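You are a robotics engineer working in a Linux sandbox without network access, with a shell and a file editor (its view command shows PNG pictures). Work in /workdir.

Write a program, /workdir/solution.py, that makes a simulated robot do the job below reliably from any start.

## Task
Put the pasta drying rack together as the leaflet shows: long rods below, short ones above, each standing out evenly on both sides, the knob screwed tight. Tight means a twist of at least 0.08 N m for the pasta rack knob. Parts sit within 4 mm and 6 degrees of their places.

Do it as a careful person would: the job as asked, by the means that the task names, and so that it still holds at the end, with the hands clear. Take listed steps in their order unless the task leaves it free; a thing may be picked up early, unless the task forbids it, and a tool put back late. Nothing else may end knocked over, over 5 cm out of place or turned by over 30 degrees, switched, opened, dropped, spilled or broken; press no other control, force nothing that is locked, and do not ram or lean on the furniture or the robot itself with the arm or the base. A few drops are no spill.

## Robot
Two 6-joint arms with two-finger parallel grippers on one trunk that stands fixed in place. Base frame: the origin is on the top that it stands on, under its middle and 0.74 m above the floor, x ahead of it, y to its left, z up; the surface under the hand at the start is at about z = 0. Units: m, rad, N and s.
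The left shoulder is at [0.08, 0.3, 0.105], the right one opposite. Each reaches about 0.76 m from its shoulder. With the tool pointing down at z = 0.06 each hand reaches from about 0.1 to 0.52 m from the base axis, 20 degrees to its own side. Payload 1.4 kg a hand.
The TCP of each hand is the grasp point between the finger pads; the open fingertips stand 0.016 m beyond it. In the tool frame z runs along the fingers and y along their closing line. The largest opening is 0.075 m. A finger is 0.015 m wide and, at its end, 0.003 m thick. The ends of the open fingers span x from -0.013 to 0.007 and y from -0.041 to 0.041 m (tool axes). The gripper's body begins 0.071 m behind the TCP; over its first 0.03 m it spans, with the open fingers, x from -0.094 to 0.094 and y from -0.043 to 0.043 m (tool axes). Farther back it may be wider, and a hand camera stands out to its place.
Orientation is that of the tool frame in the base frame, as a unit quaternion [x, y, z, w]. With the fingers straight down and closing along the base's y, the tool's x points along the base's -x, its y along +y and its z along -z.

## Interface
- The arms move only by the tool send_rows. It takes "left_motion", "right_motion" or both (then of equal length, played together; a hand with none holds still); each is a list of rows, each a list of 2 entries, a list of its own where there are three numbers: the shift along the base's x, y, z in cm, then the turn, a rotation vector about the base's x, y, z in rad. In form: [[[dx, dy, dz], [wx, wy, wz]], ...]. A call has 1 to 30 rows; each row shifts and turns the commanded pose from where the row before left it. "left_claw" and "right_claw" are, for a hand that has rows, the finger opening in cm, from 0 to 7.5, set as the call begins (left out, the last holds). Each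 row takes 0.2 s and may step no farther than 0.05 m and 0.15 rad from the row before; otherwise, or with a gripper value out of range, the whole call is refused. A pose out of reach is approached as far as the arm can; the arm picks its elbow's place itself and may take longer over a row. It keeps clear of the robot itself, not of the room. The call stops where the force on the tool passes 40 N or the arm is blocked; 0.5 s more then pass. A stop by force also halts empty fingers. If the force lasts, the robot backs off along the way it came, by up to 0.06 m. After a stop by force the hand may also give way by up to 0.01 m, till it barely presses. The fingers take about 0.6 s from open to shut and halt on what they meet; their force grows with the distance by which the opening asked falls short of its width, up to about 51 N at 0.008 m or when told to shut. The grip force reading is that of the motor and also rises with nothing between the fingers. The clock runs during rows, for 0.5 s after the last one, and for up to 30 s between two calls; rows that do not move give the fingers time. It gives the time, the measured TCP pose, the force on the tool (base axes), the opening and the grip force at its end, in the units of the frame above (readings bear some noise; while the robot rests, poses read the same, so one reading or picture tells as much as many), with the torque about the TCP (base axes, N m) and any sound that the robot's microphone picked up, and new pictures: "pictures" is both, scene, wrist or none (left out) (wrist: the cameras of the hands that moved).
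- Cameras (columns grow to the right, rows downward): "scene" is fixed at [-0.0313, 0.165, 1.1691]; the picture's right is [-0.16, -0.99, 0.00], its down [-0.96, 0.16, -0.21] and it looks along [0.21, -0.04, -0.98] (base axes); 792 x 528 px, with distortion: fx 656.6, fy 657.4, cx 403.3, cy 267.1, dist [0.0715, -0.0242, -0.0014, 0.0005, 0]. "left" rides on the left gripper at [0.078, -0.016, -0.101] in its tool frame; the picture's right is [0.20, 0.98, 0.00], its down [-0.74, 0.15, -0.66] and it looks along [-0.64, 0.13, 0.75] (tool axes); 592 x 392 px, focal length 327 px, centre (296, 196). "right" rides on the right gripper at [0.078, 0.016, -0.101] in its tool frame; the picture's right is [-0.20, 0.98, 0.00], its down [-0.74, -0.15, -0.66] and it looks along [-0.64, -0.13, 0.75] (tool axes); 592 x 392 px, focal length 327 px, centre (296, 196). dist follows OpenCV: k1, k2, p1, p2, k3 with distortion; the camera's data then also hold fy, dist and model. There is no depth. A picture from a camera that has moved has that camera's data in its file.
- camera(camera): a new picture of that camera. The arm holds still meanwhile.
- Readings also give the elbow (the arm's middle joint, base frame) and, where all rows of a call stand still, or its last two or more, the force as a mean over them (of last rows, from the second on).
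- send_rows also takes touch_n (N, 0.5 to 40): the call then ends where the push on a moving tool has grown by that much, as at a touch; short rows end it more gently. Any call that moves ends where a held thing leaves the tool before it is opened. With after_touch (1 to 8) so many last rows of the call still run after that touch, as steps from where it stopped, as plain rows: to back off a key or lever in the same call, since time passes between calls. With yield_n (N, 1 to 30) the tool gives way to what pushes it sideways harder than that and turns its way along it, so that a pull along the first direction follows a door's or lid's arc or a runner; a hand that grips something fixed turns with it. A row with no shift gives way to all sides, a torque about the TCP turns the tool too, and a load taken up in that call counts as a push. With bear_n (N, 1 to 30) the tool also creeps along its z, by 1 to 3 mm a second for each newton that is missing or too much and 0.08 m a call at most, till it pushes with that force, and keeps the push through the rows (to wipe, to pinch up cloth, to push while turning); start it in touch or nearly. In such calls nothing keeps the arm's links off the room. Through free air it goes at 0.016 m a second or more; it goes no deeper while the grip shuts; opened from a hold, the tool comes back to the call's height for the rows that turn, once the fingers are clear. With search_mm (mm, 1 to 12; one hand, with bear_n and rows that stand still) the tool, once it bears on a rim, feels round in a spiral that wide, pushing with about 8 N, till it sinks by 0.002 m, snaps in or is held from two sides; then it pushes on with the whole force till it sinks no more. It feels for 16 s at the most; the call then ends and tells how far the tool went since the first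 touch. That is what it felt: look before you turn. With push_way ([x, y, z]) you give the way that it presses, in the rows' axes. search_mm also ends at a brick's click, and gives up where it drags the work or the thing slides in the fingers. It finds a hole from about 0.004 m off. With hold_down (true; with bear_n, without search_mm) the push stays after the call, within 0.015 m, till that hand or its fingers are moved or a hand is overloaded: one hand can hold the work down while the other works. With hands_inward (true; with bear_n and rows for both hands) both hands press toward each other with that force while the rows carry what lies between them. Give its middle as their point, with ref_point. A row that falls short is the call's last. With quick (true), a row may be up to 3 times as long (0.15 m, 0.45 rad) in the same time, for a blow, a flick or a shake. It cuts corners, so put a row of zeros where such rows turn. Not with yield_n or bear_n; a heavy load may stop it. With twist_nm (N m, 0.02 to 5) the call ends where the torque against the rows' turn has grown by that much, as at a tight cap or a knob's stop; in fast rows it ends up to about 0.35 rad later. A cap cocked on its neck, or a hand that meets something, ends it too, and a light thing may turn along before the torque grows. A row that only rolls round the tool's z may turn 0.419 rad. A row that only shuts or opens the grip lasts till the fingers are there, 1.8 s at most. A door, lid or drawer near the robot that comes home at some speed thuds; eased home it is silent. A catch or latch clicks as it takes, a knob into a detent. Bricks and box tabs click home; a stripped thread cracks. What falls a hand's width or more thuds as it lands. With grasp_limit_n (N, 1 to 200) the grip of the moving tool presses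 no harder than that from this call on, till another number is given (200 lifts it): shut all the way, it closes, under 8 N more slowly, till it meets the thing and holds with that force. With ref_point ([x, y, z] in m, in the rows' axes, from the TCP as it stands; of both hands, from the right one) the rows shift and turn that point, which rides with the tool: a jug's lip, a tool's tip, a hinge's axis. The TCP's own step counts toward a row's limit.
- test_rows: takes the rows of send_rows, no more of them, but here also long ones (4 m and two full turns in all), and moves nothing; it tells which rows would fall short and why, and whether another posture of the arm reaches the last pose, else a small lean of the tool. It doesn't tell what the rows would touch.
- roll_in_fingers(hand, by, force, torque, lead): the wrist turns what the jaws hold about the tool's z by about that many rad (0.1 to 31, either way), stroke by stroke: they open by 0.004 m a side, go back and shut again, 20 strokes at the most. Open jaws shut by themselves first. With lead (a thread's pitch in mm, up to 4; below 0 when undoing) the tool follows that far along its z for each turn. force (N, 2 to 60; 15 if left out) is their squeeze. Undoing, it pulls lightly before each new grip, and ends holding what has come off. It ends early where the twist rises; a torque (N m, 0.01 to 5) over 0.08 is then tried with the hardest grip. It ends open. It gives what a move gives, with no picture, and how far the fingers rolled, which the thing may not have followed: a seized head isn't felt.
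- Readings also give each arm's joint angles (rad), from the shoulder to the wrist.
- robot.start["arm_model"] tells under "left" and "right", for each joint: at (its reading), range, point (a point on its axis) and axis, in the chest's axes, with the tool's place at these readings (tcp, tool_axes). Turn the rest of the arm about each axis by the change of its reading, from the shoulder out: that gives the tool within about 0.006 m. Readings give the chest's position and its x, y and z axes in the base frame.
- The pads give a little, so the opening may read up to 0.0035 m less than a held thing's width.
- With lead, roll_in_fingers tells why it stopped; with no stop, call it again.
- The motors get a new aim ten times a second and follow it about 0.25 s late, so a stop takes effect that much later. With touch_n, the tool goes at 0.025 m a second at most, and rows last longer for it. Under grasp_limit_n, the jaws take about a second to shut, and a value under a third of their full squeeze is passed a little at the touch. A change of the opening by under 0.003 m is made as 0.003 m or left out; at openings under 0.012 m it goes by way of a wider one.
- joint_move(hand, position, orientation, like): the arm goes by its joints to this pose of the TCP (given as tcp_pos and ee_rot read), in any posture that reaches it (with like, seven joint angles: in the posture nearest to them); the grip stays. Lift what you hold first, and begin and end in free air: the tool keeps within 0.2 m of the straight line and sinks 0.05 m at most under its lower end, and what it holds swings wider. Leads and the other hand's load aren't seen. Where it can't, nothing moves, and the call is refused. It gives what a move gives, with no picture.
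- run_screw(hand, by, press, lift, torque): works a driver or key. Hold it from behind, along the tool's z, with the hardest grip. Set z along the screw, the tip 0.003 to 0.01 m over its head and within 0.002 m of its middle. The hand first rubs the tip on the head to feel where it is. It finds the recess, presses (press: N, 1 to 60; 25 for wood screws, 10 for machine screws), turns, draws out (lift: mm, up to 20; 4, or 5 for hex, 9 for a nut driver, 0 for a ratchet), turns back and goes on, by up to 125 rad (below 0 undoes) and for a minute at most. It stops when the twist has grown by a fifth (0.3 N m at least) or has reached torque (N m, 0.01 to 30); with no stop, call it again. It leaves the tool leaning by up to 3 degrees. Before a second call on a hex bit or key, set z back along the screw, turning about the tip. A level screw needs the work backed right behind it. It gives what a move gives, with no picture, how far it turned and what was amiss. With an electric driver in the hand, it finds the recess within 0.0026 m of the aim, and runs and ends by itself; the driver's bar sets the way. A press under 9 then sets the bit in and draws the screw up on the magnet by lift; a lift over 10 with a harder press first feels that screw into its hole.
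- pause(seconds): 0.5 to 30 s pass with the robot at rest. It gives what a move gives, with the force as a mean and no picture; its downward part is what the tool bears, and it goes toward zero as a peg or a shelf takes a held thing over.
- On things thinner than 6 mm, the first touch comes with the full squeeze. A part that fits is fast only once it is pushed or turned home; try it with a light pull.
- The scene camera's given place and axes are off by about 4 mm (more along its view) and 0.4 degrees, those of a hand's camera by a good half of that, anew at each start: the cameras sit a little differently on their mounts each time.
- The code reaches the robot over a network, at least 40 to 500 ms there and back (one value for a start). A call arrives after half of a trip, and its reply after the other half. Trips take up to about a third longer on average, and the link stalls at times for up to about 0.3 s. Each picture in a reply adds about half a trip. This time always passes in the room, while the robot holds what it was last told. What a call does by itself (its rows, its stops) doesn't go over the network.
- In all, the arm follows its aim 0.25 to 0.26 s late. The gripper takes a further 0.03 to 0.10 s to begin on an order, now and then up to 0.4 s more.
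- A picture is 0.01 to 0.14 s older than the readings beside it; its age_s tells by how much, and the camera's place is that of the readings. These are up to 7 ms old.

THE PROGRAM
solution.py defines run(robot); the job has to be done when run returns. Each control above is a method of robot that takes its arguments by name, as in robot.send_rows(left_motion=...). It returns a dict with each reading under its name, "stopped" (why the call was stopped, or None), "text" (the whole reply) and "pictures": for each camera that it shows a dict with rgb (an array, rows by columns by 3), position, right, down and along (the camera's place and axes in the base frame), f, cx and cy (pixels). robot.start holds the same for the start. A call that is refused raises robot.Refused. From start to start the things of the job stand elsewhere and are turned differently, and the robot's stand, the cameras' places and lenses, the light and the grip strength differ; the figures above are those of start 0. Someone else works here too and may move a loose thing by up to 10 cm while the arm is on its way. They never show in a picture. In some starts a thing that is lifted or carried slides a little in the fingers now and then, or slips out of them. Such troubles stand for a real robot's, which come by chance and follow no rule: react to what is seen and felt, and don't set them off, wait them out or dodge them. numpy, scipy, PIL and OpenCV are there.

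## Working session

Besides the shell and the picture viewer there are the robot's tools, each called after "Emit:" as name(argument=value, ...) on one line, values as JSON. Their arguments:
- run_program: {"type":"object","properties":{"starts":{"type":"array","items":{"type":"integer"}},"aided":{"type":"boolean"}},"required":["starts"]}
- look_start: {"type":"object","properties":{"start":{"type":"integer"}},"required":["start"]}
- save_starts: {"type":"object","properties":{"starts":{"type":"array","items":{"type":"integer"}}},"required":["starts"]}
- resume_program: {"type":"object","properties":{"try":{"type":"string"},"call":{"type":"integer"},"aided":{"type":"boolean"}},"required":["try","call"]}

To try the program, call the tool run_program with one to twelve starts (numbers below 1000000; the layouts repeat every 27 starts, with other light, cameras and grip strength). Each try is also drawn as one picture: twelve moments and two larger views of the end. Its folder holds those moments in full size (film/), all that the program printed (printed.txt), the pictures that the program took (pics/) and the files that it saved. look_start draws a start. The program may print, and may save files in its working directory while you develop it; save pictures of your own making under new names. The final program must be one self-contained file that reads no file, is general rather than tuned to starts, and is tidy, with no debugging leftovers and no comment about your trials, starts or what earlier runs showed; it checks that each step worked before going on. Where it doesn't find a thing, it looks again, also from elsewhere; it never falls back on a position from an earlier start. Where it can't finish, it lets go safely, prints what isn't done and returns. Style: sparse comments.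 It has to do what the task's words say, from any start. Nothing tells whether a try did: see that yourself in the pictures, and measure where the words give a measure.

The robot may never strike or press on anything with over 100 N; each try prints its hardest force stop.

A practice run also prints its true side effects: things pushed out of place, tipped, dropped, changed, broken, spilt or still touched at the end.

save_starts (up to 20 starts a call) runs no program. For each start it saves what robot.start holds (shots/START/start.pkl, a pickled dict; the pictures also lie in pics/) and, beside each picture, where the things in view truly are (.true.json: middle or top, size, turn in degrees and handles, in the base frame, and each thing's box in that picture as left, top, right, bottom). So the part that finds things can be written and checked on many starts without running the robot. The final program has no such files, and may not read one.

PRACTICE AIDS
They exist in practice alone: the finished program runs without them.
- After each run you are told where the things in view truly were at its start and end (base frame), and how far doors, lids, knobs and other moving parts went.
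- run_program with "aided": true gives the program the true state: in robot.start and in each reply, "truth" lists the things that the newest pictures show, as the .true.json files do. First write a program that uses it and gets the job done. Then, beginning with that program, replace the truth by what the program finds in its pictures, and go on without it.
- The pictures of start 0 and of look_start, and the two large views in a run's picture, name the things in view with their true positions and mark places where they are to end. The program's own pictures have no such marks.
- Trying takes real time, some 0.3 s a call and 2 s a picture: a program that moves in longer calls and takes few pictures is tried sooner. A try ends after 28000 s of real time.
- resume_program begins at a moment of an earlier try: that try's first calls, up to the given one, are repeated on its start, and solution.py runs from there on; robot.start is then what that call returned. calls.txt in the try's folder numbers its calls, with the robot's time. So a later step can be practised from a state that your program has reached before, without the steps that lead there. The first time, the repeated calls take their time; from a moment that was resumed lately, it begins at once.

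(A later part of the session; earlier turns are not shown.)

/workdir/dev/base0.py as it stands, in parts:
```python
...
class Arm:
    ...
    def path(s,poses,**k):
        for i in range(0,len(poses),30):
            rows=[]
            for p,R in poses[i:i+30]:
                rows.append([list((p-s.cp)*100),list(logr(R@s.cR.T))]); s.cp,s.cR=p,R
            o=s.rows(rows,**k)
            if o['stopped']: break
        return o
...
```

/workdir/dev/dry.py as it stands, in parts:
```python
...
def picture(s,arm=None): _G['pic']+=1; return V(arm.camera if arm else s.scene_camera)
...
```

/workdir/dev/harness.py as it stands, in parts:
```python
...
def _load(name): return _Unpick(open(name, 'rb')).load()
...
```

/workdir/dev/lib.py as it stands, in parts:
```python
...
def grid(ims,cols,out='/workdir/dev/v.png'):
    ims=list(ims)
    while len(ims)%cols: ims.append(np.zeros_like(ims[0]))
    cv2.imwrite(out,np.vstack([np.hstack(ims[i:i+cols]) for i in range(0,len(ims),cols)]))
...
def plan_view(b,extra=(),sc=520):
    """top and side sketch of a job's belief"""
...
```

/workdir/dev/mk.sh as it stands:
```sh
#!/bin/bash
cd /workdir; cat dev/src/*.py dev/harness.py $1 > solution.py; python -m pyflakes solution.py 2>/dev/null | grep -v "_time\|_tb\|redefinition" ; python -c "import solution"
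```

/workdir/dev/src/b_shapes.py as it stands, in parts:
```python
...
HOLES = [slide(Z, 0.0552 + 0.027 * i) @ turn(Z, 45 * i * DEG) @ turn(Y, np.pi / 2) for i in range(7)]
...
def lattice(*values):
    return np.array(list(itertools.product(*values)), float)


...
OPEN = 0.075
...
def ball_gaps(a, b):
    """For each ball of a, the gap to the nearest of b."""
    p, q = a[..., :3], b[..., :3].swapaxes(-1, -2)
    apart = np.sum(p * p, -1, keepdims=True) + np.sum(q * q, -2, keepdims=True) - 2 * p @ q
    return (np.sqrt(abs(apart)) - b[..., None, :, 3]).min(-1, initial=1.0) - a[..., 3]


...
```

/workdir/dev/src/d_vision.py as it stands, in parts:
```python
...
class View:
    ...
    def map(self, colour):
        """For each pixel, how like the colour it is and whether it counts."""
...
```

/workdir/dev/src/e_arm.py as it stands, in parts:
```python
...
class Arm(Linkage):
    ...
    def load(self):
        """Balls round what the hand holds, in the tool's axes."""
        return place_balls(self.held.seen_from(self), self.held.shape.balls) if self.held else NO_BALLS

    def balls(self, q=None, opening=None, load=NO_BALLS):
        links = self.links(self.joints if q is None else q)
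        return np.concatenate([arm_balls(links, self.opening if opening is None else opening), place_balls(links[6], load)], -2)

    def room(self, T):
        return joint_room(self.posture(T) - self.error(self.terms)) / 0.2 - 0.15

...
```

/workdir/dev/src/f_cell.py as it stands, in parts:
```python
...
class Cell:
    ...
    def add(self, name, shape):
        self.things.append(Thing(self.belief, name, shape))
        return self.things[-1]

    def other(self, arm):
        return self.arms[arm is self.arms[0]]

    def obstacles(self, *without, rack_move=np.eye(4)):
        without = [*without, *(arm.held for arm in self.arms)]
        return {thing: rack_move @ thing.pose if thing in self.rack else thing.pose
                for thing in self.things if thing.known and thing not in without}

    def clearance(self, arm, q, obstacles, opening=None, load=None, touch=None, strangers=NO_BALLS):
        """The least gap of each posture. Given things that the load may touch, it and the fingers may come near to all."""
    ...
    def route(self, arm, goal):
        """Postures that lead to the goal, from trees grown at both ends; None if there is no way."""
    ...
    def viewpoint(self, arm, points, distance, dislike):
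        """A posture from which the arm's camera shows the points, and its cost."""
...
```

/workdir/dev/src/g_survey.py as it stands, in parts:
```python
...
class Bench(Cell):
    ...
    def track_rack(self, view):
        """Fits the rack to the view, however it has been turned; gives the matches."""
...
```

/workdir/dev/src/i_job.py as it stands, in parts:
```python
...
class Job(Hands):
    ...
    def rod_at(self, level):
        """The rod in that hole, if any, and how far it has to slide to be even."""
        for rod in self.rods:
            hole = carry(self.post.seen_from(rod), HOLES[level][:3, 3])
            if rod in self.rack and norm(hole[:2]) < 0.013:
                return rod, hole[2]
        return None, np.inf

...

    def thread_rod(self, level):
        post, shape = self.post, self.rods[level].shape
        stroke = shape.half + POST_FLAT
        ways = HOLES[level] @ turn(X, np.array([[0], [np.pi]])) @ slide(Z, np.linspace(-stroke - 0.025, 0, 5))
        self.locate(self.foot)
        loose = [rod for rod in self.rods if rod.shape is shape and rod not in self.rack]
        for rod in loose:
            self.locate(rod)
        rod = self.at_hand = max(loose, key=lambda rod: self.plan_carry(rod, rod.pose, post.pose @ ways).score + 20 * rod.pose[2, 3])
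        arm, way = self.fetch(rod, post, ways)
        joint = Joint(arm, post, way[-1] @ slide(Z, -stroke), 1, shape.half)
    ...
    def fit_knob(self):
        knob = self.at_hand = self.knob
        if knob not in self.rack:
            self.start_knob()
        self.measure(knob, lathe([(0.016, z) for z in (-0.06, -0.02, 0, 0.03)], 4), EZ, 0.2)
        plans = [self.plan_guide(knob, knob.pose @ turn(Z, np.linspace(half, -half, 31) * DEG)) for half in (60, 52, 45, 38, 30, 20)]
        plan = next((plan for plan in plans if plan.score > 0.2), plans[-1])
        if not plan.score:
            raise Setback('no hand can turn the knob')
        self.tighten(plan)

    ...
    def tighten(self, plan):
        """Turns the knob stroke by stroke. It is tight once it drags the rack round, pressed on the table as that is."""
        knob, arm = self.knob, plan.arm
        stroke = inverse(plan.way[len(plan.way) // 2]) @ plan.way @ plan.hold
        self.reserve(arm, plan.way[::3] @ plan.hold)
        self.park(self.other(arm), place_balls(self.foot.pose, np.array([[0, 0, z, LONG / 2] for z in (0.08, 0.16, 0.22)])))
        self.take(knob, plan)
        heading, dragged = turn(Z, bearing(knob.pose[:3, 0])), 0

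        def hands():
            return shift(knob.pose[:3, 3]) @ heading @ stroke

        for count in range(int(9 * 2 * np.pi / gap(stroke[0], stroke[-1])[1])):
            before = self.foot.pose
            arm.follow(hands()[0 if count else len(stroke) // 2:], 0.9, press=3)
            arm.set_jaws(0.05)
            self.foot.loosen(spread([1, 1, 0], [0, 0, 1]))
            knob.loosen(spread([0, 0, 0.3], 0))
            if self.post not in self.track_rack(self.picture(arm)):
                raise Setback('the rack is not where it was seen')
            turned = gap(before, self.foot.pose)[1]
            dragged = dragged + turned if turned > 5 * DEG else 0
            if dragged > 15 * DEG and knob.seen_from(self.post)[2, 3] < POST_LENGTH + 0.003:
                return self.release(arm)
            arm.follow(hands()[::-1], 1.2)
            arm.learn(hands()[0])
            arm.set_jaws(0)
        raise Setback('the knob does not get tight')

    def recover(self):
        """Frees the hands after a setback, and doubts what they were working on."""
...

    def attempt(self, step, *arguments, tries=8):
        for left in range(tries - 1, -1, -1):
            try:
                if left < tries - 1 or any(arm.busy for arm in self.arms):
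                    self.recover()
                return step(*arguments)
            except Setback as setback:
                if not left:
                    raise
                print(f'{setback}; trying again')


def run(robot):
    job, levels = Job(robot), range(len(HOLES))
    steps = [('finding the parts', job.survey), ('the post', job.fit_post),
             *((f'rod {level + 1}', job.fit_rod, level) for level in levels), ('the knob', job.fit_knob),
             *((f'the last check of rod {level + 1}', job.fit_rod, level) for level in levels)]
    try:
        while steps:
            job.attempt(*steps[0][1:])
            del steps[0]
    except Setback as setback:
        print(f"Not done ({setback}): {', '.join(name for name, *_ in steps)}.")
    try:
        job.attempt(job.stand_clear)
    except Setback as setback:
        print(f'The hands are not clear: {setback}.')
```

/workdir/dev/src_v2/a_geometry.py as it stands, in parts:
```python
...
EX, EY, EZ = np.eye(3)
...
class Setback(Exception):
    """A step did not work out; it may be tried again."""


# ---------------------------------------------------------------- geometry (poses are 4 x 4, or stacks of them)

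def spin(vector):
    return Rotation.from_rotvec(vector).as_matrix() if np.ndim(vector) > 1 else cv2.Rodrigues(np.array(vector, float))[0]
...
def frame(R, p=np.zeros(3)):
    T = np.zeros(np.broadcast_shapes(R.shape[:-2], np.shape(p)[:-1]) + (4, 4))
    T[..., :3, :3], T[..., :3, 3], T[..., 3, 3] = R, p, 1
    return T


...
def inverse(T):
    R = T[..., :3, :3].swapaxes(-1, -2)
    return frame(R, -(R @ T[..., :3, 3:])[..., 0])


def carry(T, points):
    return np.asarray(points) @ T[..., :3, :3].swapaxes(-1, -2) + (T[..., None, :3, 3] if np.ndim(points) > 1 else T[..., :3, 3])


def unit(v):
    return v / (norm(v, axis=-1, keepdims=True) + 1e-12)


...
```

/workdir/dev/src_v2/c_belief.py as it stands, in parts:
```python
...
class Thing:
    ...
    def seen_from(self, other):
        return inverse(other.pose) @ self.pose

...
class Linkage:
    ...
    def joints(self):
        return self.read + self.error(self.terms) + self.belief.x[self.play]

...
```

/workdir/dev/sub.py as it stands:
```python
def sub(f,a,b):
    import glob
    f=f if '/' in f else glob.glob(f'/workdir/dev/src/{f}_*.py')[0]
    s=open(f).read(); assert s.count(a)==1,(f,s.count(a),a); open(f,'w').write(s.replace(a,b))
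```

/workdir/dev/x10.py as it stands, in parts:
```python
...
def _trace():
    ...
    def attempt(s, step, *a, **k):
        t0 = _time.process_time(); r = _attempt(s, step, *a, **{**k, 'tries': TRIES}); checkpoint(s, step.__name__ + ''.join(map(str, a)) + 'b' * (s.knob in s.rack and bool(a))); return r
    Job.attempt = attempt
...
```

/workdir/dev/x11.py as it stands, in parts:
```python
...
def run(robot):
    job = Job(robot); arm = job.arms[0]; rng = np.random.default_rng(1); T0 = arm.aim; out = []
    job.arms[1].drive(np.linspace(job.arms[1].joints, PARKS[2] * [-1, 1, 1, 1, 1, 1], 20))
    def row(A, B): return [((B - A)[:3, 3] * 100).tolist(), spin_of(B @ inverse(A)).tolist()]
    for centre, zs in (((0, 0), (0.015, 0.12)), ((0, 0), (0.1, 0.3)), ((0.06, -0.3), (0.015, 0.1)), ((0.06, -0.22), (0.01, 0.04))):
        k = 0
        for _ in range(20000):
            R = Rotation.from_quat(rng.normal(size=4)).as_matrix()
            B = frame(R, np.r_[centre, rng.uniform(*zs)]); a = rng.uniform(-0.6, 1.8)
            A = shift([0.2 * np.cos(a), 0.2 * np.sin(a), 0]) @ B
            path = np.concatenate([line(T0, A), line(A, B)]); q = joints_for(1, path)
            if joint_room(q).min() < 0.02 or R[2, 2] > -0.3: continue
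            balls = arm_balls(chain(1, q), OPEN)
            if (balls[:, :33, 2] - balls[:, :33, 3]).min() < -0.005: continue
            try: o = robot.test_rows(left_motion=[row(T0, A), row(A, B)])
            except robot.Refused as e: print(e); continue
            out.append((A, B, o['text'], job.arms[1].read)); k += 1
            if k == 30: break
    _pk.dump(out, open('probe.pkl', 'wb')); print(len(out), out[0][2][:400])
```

```bash
cd /workdir && python - <<'E'
import sys; sys.path.insert(0,'dev')
from sub import sub
sub('i',"""            if self.post not in self.track_rack(self.picture(arm)):""","""            if len(self.track_rack(self.picture(arm))) < 2:""")
sub('i',"""    def thread_rod(self, level):
        post, shape = self.post, self.rods[level].shape
""","""    def mend_rods(self, count):
        \"\"\"Sees to those of the lowest rods that have been pushed far off since they were fitted.\"\"\"
        for level in range(count):
            if abs(self.rod_at(level)[1]) > 0.008:
                self.attempt(self.fit_rod, level)

    def even_rods(self):
        \"\"\"Measures all rods again and corrects them, until a whole round needs no correction.\"\"\"
        for within in (0.002, 0.0025, 0.003, 0.003, 0.003):
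            if all([self.attempt(self.fit_rod, level, within) for level in range(len(HOLES))]):
                return
        raise Setback('the rods do not stay even')

    def thread_rod(self, level):
        self.mend_rods(level)
        post, shape = self.post, self.rods[level].shape
""")
sub('i',"""        knob = self.at_hand = self.knob
        if knob not in self.rack:""","""        self.mend_rods(len(HOLES))
        knob = self.at_hand = self.knob
        if knob not in self.rack:""")
sub('i',"""    def attempt(self, step, *arguments, tries=8):
        for left in range(tries - 1, -1, -1):
            try:
                if left < tries - 1 or any(arm.busy for arm in self.arms):
                    self.recover()
                return step(*arguments)
            except Setback as setback:
                if not left:
                    raise
                print(f'{setback}; trying again')
""","""    def attempt(self, step, *arguments, tries=8):
        \"\"\"Repeats the step until it works; tells whether it did at once.\"\"\"
        for count in range(1, tries + 1):
            try:
                if count > 1 or any(arm.busy for arm in self.arms):
                    self.recover()
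                step(*arguments)
                return count == 1
            except Setback as setback:
                if count == tries:
                    raise Defeat(setback) from setback
                print(f'{setback}; trying again')
""")
sub('i',"""    job, levels = Job(robot), range(len(HOLES))
    steps = [('finding the parts', job.survey), ('the post', job.fit_post),
             *((f'rod {level + 1}', job.fit_rod, level) for level in levels), ('the knob', job.fit_knob),
             *((f'the last check of rod {level + 1}', job.fit_rod, level) for level in levels)]
""","""    job = Job(robot)
    steps = [('finding the parts', job.survey), ('the post', job.fit_post),
             *((f'rod {level + 1}', job.fit_rod, level) for level in range(len(HOLES))),
             ('the knob', job.fit_knob), ('the last check of the rods', job.even_rods)]
""")
sub('i',"""    except Setback as setback:
        print(f"Not done ({setback}): {', '.join(name for name, *_ in steps)}.")
    try:
        job.attempt(job.stand_clear)
    except Setback as setback:
        print(f'The hands are not clear: {setback}.')""","""    except Defeat as defeat:
        print(f"Not done ({defeat}): {', '.join(name for name, *_ in steps)}.")
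    try:
        job.attempt(job.stand_clear)
    except Defeat as defeat:
        print(f'The hands are not clear: {defeat}.')""")
sub('a','''    """A step did not work out; it may be tried again."""
''','''    """A step did not work out; it may be tried again."""


class Defeat(Exception):
    """A step has been tried often enough."""
''')
s=open('dev/x10.py').read()
s=s.replace("step.__name__ + ''.join(map(str, a)) + 'b' * (s.knob in s.rack and bool(a))","step.__name__ + ''.join(map(str, a[:1])) + 'b' * (s.knob in s.rack and bool(a))")
open('dev/x10.py','w').write(s)
E
dev/mk.sh dev/x10.py; sed -n 1,60p dev/lib.py
(OMP_NUM_THREADS=1 TRIES=3 timeout 3000 python dev/dry.py 1 10 12 14 17 19 0 2 4 5 6 7 8 > /tmp/d1.txt 2>&1 &) ; (OMP_NUM_THREADS=1 TRIES=3 timeout 3000 python dev/dry.py 22 23 24 26 3 9 11 13 15 16 18 20 21 25 > /tmp/d2.txt 2>&1 &) ; sleep 560; cat /tmp/d1.txt /tmp/d2.txt
```

```text
import glob,pickle,sys,os,json,time
os.environ['OPENBLAS_NUM_THREADS']='1'
for f in sorted(glob.glob('/workdir/dev/src/*.py'))+['/workdir/dev/harness.py']: exec(compile(open(f).read(),f,'exec'))
log=print
def grid(ims,cols,out='/workdir/dev/v.png'):
    ims=list(ims)
    while len(ims)%cols: ims.append(np.zeros_like(ims[0]))
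    cv2.imwrite(out,np.vstack([np.hstack(ims[i:i+cols]) for i in range(0,len(ims),cols)]))
def moment(run,i):
    job,cam,o=_load(f'{run}/dbg/{i:03d}.pkl'); arm=cam.parent
    return job,View(o['pictures'][cam.name],cam,job.arms),o
class Fake:
    def __init__(s,n): s.start=pickle.load(open(f'/workdir/shots/{n}/start.pkl','rb'))
def old_view(b,run,i):
    """replays picture i of an old run into bench b"""
    job,cam,o=_load(f'{run}/dbg/{i:03d}.pkl')
    for a,c in zip(b.arms,job.arms): a.take_reading(c.read); a.trail=c.trail; a.terms=a.error_terms(a.read,a.trail); a.opening=c.opening
    arm={a.name:a for a in b.arms}.get(cam.name)
    return View(o['pictures'][cam.name],arm.camera if arm else b.scene_camera,b.arms),o
def truths(s):
    th={}
    for f in glob.glob(f'/workdir/shots/{s}/pics/*.true.json'):
        for t in json.load(open(f))['things']: th[(t['name'],tuple(t['centre']))]=t
    if s==3: th[1]=dict(name='leaflet',centre=[0.651,0.392,0],yaw=-94)
    if s==26: th[1]=dict(name='leaflet',centre=[0.66,0.40,0],yaw=-90)
    return list(th.values())
def layout(s,cls=None):
    """a job with everything at its true place"""
    b=(cls or Job)(Fake(s)); th=truths(s); g=lambda n:[t for t in th if t['name'].endswith(n)]
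    P=lambda t,d=0:shift(np.array(t['centre'])*[1,1,0])@turn(Z,(t['yaw']+d)*DEG); z=spread(1,0.3)
    b.foot.put(P(g('foot')[0]),z); b.knob.put(P(g('knob')[0]),z); b.post.put(P(g('post')[0],41)@b.post.shape.restings[0],z)
    b.leaflet.put(P(g('leaflet')[0],90)@slide(X,-0.0965),z)
    for rest,rods,n in zip(b.rests,(b.rods[:4],b.rods[4:]),('long drying rod','short drying rod')):
        rest.put(P(sorted(g(n),key=lambda t:t['centre'][0])[1]),z)
        for rod,T in zip(rods,rest.pose@rest.shape.seats): rod.put(T,z,rest)
    b.widen_bounds()
    for a in b.arms: a.take_reading(PARKS[0].copy())
    return b
def zoom(v,p,half=40,sc=7,things=(),pts=()):
    c=v.project(np.array(p))[0]; M=np.array([[sc,0,sc*(half-c[0])],[0,sc,sc*(half-c[1])]])
    im=cv2.warpAffine(v.rgb.clip(0,255).astype(np.uint8)[:,:,::-1],M,(2*half*sc,)*2,flags=cv2.INTER_CUBIC)
    U=[contour(v,t,[t])[1] for t in things]+([v.project(np.array(pts))[0]] if len(pts) else [])
    for uv in U:
        for u in uv: cv2.circle(im,tuple(int(x) for x in (M@np.r_[u,1]).clip(-1e4,1e4)),1,(0,255,0),-1)
    return im
def assemble(b,n=7):
    z=spread(1,0.3); b.post.put(b.foot.pose@slide(Z,FOOT_HEIGHT),z,b.foot)
    for rod,H in list(zip(b.rods,HOLES))[:n]: rod.put(b.post.pose@H,z,b.post)
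def plan_view(b,extra=(),sc=520):
    """top and side sketch of a job's belief"""
    ims=[]
    for view in (0,1):
        im=np.full((520 if view==0 else 330,760,3),255,np.uint8)
        P=(lambda p:(int(380-p[1]*sc),int(400-p[0]*sc))) if view==0 else (lambda p:(int(380-p[1]*sc),int(320-p[2]*sc)))
        for t in b.things:
            if t.known:
                for s in t.shape.solids: cv2.polylines(im,[cv2.convexHull(np.array([P(p) for p in carry(t.pose,s)]))],True,(0,90,160),1)
        for balls,c in [(MAST,(0,0,0))]+[(a.balls(load=a.load()),c) for a,c in zip(b.arms,((200,0,0),(0,150,0)))]+[(e,(0,0,255)) for e in extra]:
            for q in balls: cv2.circle(im,P(q),int(q[3]*sc),c,1)
        ims.append(im)
1 <f 4cm 25> pR25 LAY pR47 lL27 <p 0cm 50> lL84 <p 0cm 50> lL84 <p 0cm 25> lL77 sR68 sR82 <p 0cm 25> sR80 kR81 LAY kL16 orbit90l | sim 862 pics 136 cpu 85
10 pR86 lL67 <p 3cm 75> lL80 <p 0cm 25> lL75 <p 0cm 50> lL66 sR79 sR57 <p 6cm 25> sL52 kR11 LAY kL36 orbit90l | sim 780 pics 128 cpu 49
12 <f 0cm 50> pR66 lL67 lL81 lL56 <p 0cm 50> lL67 sL78 sR51 <p 0cm 25> sL72 kL36 orbit104l | sim 762 pics 120 cpu 37
14 <f 6cm 50> pR65 lL59 <p 0cm 75> lL83 lL42 <p 0cm 75> lL85 sR74 sR68 sR30 !!no place to look from @present/look_round!! LAY <p 11cm 50> sR46 kR16 orbit90l | sim 845 pics 132 cpu 59
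17 <f 0cm 50> pR77 <p 0cm 50> lL82 lL58 lL44 <p 0cm 50> lL84 sR73 sR82 <p 0cm 50> sR83 kR34 orbit104r | sim 759 pics 124 cpu 30
19 pR51 LAY pR86 lL54 lL84 lL70 lL40 sR77 sR77 sR83 kR59 LAY kL16 orbit104r | sim 664 pics 116 cpu 72
0 pR88 lL44 lL86 lL75 lL58 sR39 <p 0cm 75> sR82 <p 0cm 25> sR71 kR20 orbit90r | sim 687 pics 116 cpu 40
2 <f 0cm 25> pR42 lL67 <p 0cm 25> lL65 lL87 lL75 sR79 sR82 sR29 kR74 LAY kL36 orbit104l | sim 717 pics 120 cpu 37
4 pR84 lL66 <p 0cm 25> lL65 lL84 lL73 sR58 sR82 <p 0cm 25> sR61 kR74 LAY kL26 orbit104r | sim 711 pics 120 cpu 52
5 pR28 lL84 <p 3cm 50> lL79 lL43 <p 3cm 75> lL49 <p 0cm 25> sR69 sR82 <p 0cm 25> sR71 kR16 orbit90r | sim 759 pics 124 cpu 67
22 pR46 LAY pL37 lR55 lR60 <p 0cm 25> lL75 lL67 sR57 <p 0cm 50> sR54 <p 0cm 50> sR70 <p 3cm 75> kR16 orbit104r | sim 841 pics 128 cpu 66
23 <f 7cm 50> pR23 LAY pR79 lR65 <p 0cm 50> lL71 lR52 lR31 <p 0cm 25> sR70 sR63 sR40 kR16 orbit90r | sim 773 pics 124 cpu 66
24 pR69 lL74 <p 0cm 50> lL68 <p 0cm 75> lL74 lL73 sR58 <p 0cm 25> sL61 sL68 kL15 orbit90l | sim 787 pics 120 cpu 59
26 pR82 lL84 lL72 <p 0cm 75> lL84 lL43 sR38 sR65 sR44 kL36 orbit104l | sim 672 pics 112 cpu 27
3 pR67 lL77 lL36 <p 0cm 50> lL81 lL56 sR39 sL66 sL72 kL15 orbit76l | sim 715 pics 112 cpu 50
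9 pR82 lL74 <p 0cm 75> lL83 <p 0cm 25> lL63 <p 0cm 50> lL74 sR79 sR82 sR42 kR16 orbit104l | sim 717 pics 120 cpu 50
11 <f 0cm 25> pR59 lL85 lL71 <p 0cm 50> lL77 <p 0cm 50> lL77 sR76 sR73 sR25 kR63 LAY kL21 orbit90l | sim 746 pics 124 cpu 58
13 pR26 lL65 lL82 lL73 <p 0cm 75> lL83 sR75 sR82 sR54 kR33 LAY kL36 orbit104l | sim 688 pics 116 cpu 39
15 pR88 lL82 lL63 lL47 lL63 sL77 sR83 sR60 kR16 orbit90r | sim 598 pics 108 cpu 57
16 pR34 <p 6cm 25> lL73 lL64 <p 3cm 50> lL77 <p 0cm 50> lL79 sR57 sR82 sR34 kR27 orbit104r | sim 705 pics 120 cpu 39
```

```bash
cd /workdir && sleep 150; tail -n 3 /tmp/d1.txt; tail -n 4 /tmp/d2.txt; cat > dev/t40.py <<'E'
exec(open('/workdir/dev/lib.py').read())
b=_load('/tmp/fail14.pkl'); plan_view(b,[b.arms[1].claim])
for a in b.arms: print(a.name,a.busy,a.joints,b.clearance(a,a.joints[None],b.obstacles()), ball_gaps(a.balls(),b.other(a).balls(load=b.other(a).load())).min())
E
python dev/t40.py
```

```text
6 <f 4cm 0> pR85 <p 0cm 25> lL65 lL71 lL80 <p 0cm 50> lL83 sR71 sR83 sR41 kR16 orbit104r | sim 731 pics 120 cpu 55
7 <f 4cm 0> pR84 lL65 <p 0cm 50> lL69 <p 3cm 50> lL83 <p 0cm 25> lL56 sR77 sR82 sR50 kR34 orbit104l | sim 766 pics 124 cpu 33
8 <f 3cm 25> pR61 <p 0cm 50> lL84 lL42 lL41 <p 4cm 25> lL69 sR38 sR83 sR49 kR71 LAY kR16 orbit90r | sim 731 pics 124 cpu 85
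15 pR88 lL82 lL63 lL47 lL63 sL77 sR83 sR60 kR16 orbit90r | sim 598 pics 108 cpu 57
16 pR34 <p 6cm 25> lL73 lL64 <p 3cm 50> lL77 <p 0cm 50> lL79 sR57 sR82 sR34 kR27 orbit104r | sim 705 pics 120 cpu 39
18 pR82 lL49 <p 4cm 25> lL65 lL84 lL77 sR79 sR50 sR40 kR16 LAY kL29 orbit104l | sim 684 pics 116 cpu 60
20 pR76 <p 7cm 25> lL71 lL82 <p 0cm 25> lL76 <p 0cm 50> lL78 sR79 sR61 sR50 kR72 LAY kL36 orbit104l | sim 723 pics 124 cpu 58
left False [ 0.0019 -0.5999  1.65    1.25    0.0001 -0.0001] [0.0482] 0.10341043867214209
right True [ 1.5742 -0.0219  1.6219  0.7117  0.3546  1.4573] [0.0136] 0.12154858219322548
```

View /workdir/dev/v.png

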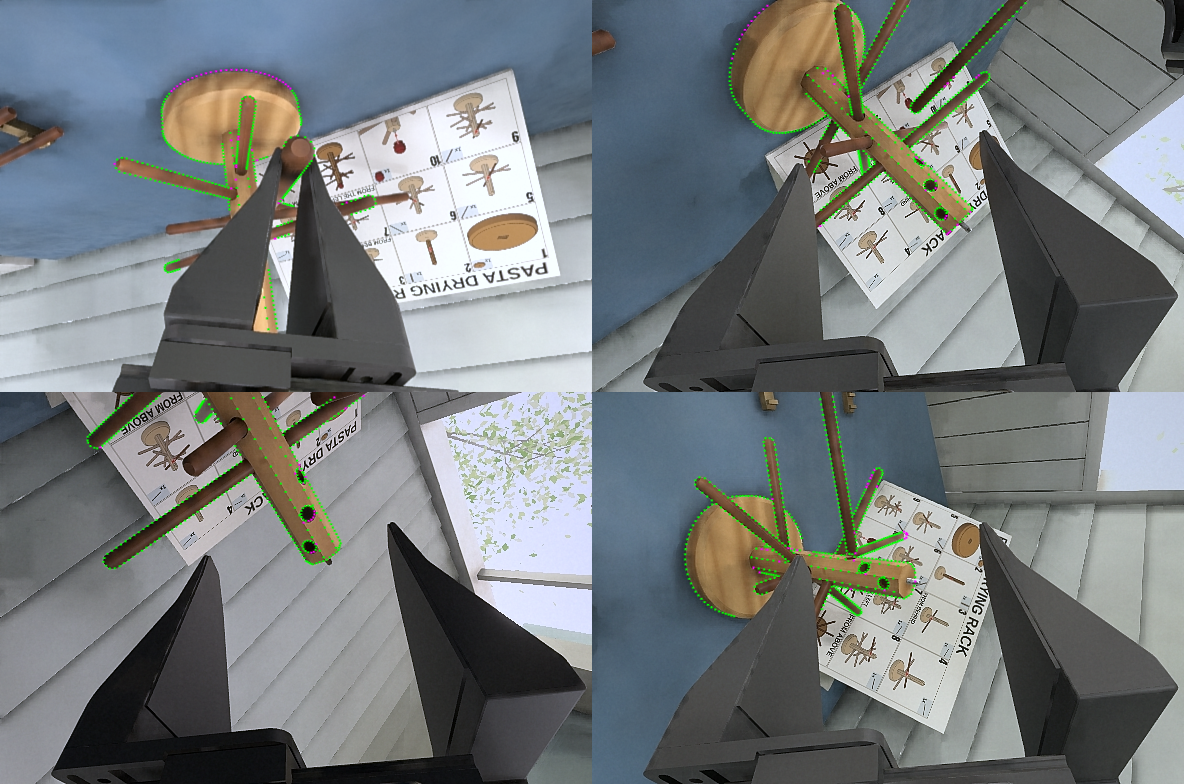

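```bash
cd /workdir && cat > dev/t40.py <<'E'
exec(open('/workdir/dev/lib.py').read())
b=_load('/tmp/fail14.pkl'); grid([plan_view(b)],1)
arm=b.arms[0]; r=b.arms[1]
mouth=carry(r.held.pose,r.held.shape.half*EZ)
points=mouth+lattice([-0.015, 0.015], [-0.015, 0.015], [-0.02, 0.02])
for extra in (0,0.05,0.1,0.2):
    q,c=b.viewpoint(arm,points,np.add((0.13,0.38),extra),lambda s,q:0)
    print(q,c, None if q is None else b.route(arm,q) is not None)
E
python dev/t40.py
```

```text
None inf None
None inf None
None inf None
None inf None
```

View /workdir/dev/v.png

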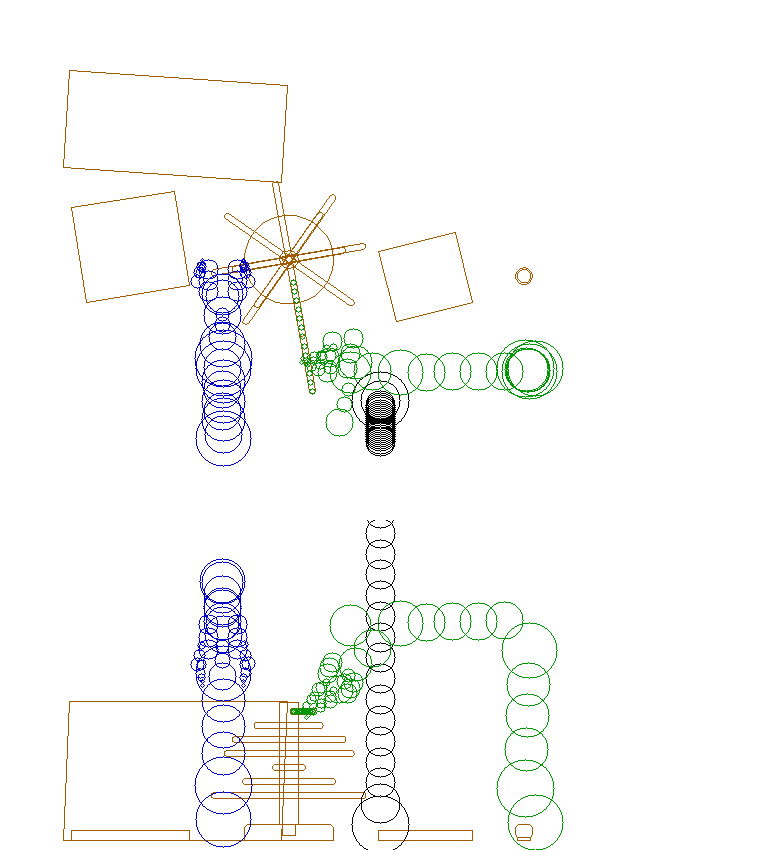

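```bash
cd /workdir && cat > dev/t40.py <<'E'
exec(open('/workdir/dev/lib.py').read())
b=_load('/tmp/fail14.pkl')
arm=b.arms[0]; r=b.arms[1]; self=b
mouth=carry(r.held.pose,r.held.shape.half*EZ)
points=mouth+lattice([-0.015, 0.015], [-0.015, 0.015], [-0.02, 0.02])
for lo,hi in (((190, 45), (400, 190)),((60,30),(530,200))):
  for distance in ((0.13,0.38),(0.3,0.58)):
    n, middle, other = 16000, points.mean(0), self.other(arm)
    f, centre = self.lens
    rays = unit(np.c_[(self.dice.uniform(lo,hi, (n, 2)) - centre) / f, np.ones(n)])
    R = Rotation.from_quat(self.dice.normal(size=(n, 4))).as_matrix()
    cameras = frame(R, middle - (R @ rays[..., None])[..., 0] * self.dice.uniform(*distance, (n, 1)))
    tools = cameras @ inverse(arm.camera.seen_from(arm))
    for strangers in (np.vstack([other.balls(load=other.load()), other.claim]),other.balls(load=other.load())):
        ease = self.ease(arm, tools, self.obstacles(), opening=OPEN, strangers=strangers)
        print(lo,distance,(arm.room(tools)>0).sum(),[(ease>t).sum() for t in (0,0.2,0.3,0.45)])
E
python dev/t40.py; tail -n 2 /tmp/d2.txt
```

```text
(190, 45) (0.13, 0.38) 131 [np.int64(5), np.int64(1), np.int64(1), np.int64(0)]
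(190, 45) (0.13, 0.38) 131 [np.int64(41), np.int64(20), np.int64(10), np.int64(2)]
(190, 45) (0.3, 0.58) 1 [np.int64(0), np.int64(0), np.int64(0), np.int64(0)]
(190, 45) (0.3, 0.58) 1 [np.int64(0), np.int64(0), np.int64(0), np.int64(0)]
(60, 30) (0.13, 0.38) 185 [np.int64(18), np.int64(11), np.int64(8), np.int64(2)]
(60, 30) (0.13, 0.38) 185 [np.int64(65), np.int64(37), np.int64(27), np.int64(12)]
(60, 30) (0.3, 0.58) 4 [np.int64(0), np.int64(0), np.int64(0), np.int64(0)]
(60, 30) (0.3, 0.58) 4 [np.int64(0), np.int64(0), np.int64(0), np.int64(0)]
20 pR76 <p 7cm 25> lL71 lL82 <p 0cm 25> lL76 <p 0cm 50> lL78 sR79 sR61 sR50 kR72 LAY kL36 orbit104l | sim 723 pics 124 cpu 58
21 <f 0cm 25> pR36 lL67 <p 0cm 25> lL65 lL86 lL58 sR79 sR33 <p 8cm 25> sR48 kR62 LAY kL21 orbit104l | sim 757 pics 124 cpu 91
```

```bash
cd /workdir && python - <<'E'
import sys; sys.path.insert(0,'dev')
from sub import sub
sub('f','''        n, middle, other = 16000, points.mean(0), self.other(arm)
        f, centre = self.lens
        rays = unit(np.c_[(self.dice.uniform((190, 45), (400, 190), (n, 2)) - centre) / f, np.ones(n)])
        R = Rotation.from_quat(self.dice.normal(size=(n, 4))).as_matrix()
        cameras = frame(R, middle - (R @ rays[..., None])[..., 0] * self.dice.uniform(*distance, (n, 1)))
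        tools = cameras @ inverse(arm.camera.seen_from(arm))
        strangers = np.vstack([other.balls(load=other.load()), other.claim])
        ease = self.ease(arm, tools, self.obstacles(), opening=OPEN, strangers=strangers)
        cameras, tools, ease = cameras[ease > 0.45], tools[ease > 0.45], ease[ease > 0.45]
        if not len(tools):
''','''        n, middle, other, found = 16000, points.mean(0), self.other(arm), []
        f, centre = self.lens
        strangers = np.vstack([other.balls(load=other.load()), other.claim])
        for slack in (0, 0.3, 0.6, 1, 1, 1):
            wide = 105 + 125 * slack
            rays = unit(np.c_[self.dice.uniform((-wide, 45 - centre[1]), (wide, 0), (n, 2)) / f, np.ones(n)])
            R = Rotation.from_quat(self.dice.normal(size=(n, 4))).as_matrix()
            far = self.dice.uniform(distance[0], distance[1] + 0.2 * slack, (n, 1))
            cameras = frame(R, middle - (R @ rays[..., None])[..., 0] * far)
            tools = cameras @ inverse(arm.camera.seen_from(arm))
            ease = self.ease(arm, tools, self.obstacles(), opening=OPEN, strangers=strangers)
            found.append([values[ease > 0.45 - 0.15 * slack] for values in (cameras, tools, ease)])
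            cameras, tools, ease = map(np.concatenate, zip(*found))
            if len(tools) > 20:
                break
        if not len(tools):
''')
sub('f','''        for extra in (0, 0.05, 0.1, 0.2):
            offers = [(*self.viewpoint(a, points, np.add(distance, extra), dislike), a) for a in arms]''','''        for _ in range(4):
            offers = [(*self.viewpoint(a, points, distance, dislike), a) for a in arms]''')
E
tail -n 1 /tmp/d2.txt; dev/mk.sh dev/x10.py; (TRIES=3 timeout 500 python dev/dry.py 14 1 > /tmp/d1.txt 2>&1 &) ; ROLL=1 TRIES=3 timeout 500 python dev/dry.py 14 22 23; cat /tmp/d1.txt
```

```text
21 <f 0cm 25> pR36 lL67 <p 0cm 25> lL65 lL86 lL58 sR79 sR33 <p 8cm 25> sR48 kR62 LAY kL21 orbit104l | sim 757 pics 124 cpu 91
14 <f 6cm 50> pR66 lL59 <p 0cm 75> lL83 lL42 <p 0cm 75> lL85 sR74 sR68 sR30 kR81 LAY kL16 orbit76l | sim 819 pics 124 cpu 83
22 pR12 LAY pR86 lR55 lR60 <p 0cm 25> lL75 lL67 sR57 <p 3cm 25> sR56 <p 0cm 25> sR60 kR31 orbit90r | sim 789 pics 124 cpu 49
23 <f 6cm 0> pR48 LAY pR88 lL60 lR52 <p 3cm 50> lL75 lR65 sR37 <p 0cm 25> sR66 sR72 kR19 orbit90r | sim 786 pics 124 cpu 88
14 <f 6cm 50> pR65 lL59 <p 4cm 75> lL64 <p 0cm 50> lL64 <p 0cm 50> lL76 sR79 sL44 sR78 kR69 LAY kL22 orbit104l | sim 805 pics 128 cpu 80
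1 <f 4cm 25> pR25 LAY pR47 lL27 <p 0cm 50> lL84 <p 0cm 25> lL75 <p 0cm 50> lL77 sR68 sR82 <p 0cm 25> sR80 kR81 LAY kL16 orbit90l | sim 872 pics 136 cpu 106
```

```bash
cd /workdir && tail -n 2 /tmp/d2.txt; ps aux | grep dry | head
```

```text
21 <f 0cm 25> pR36 lL67 <p 0cm 25> lL65 lL86 lL58 sR79 sR33 <p 8cm 25> sR48 kR62 LAY kL21 orbit104l | sim 757 pics 124 cpu 91
25 pR80 lL81 lL45 <p 0cm 75> lL84 lL31 sR79 sR41 sR51 kR81 LAY kL36 orbit104r | sim 705 pics 116 cpu 56
agent     7072  0.0  0.0   4320  2656 ?        S    05:01   0:00 grep dry
```

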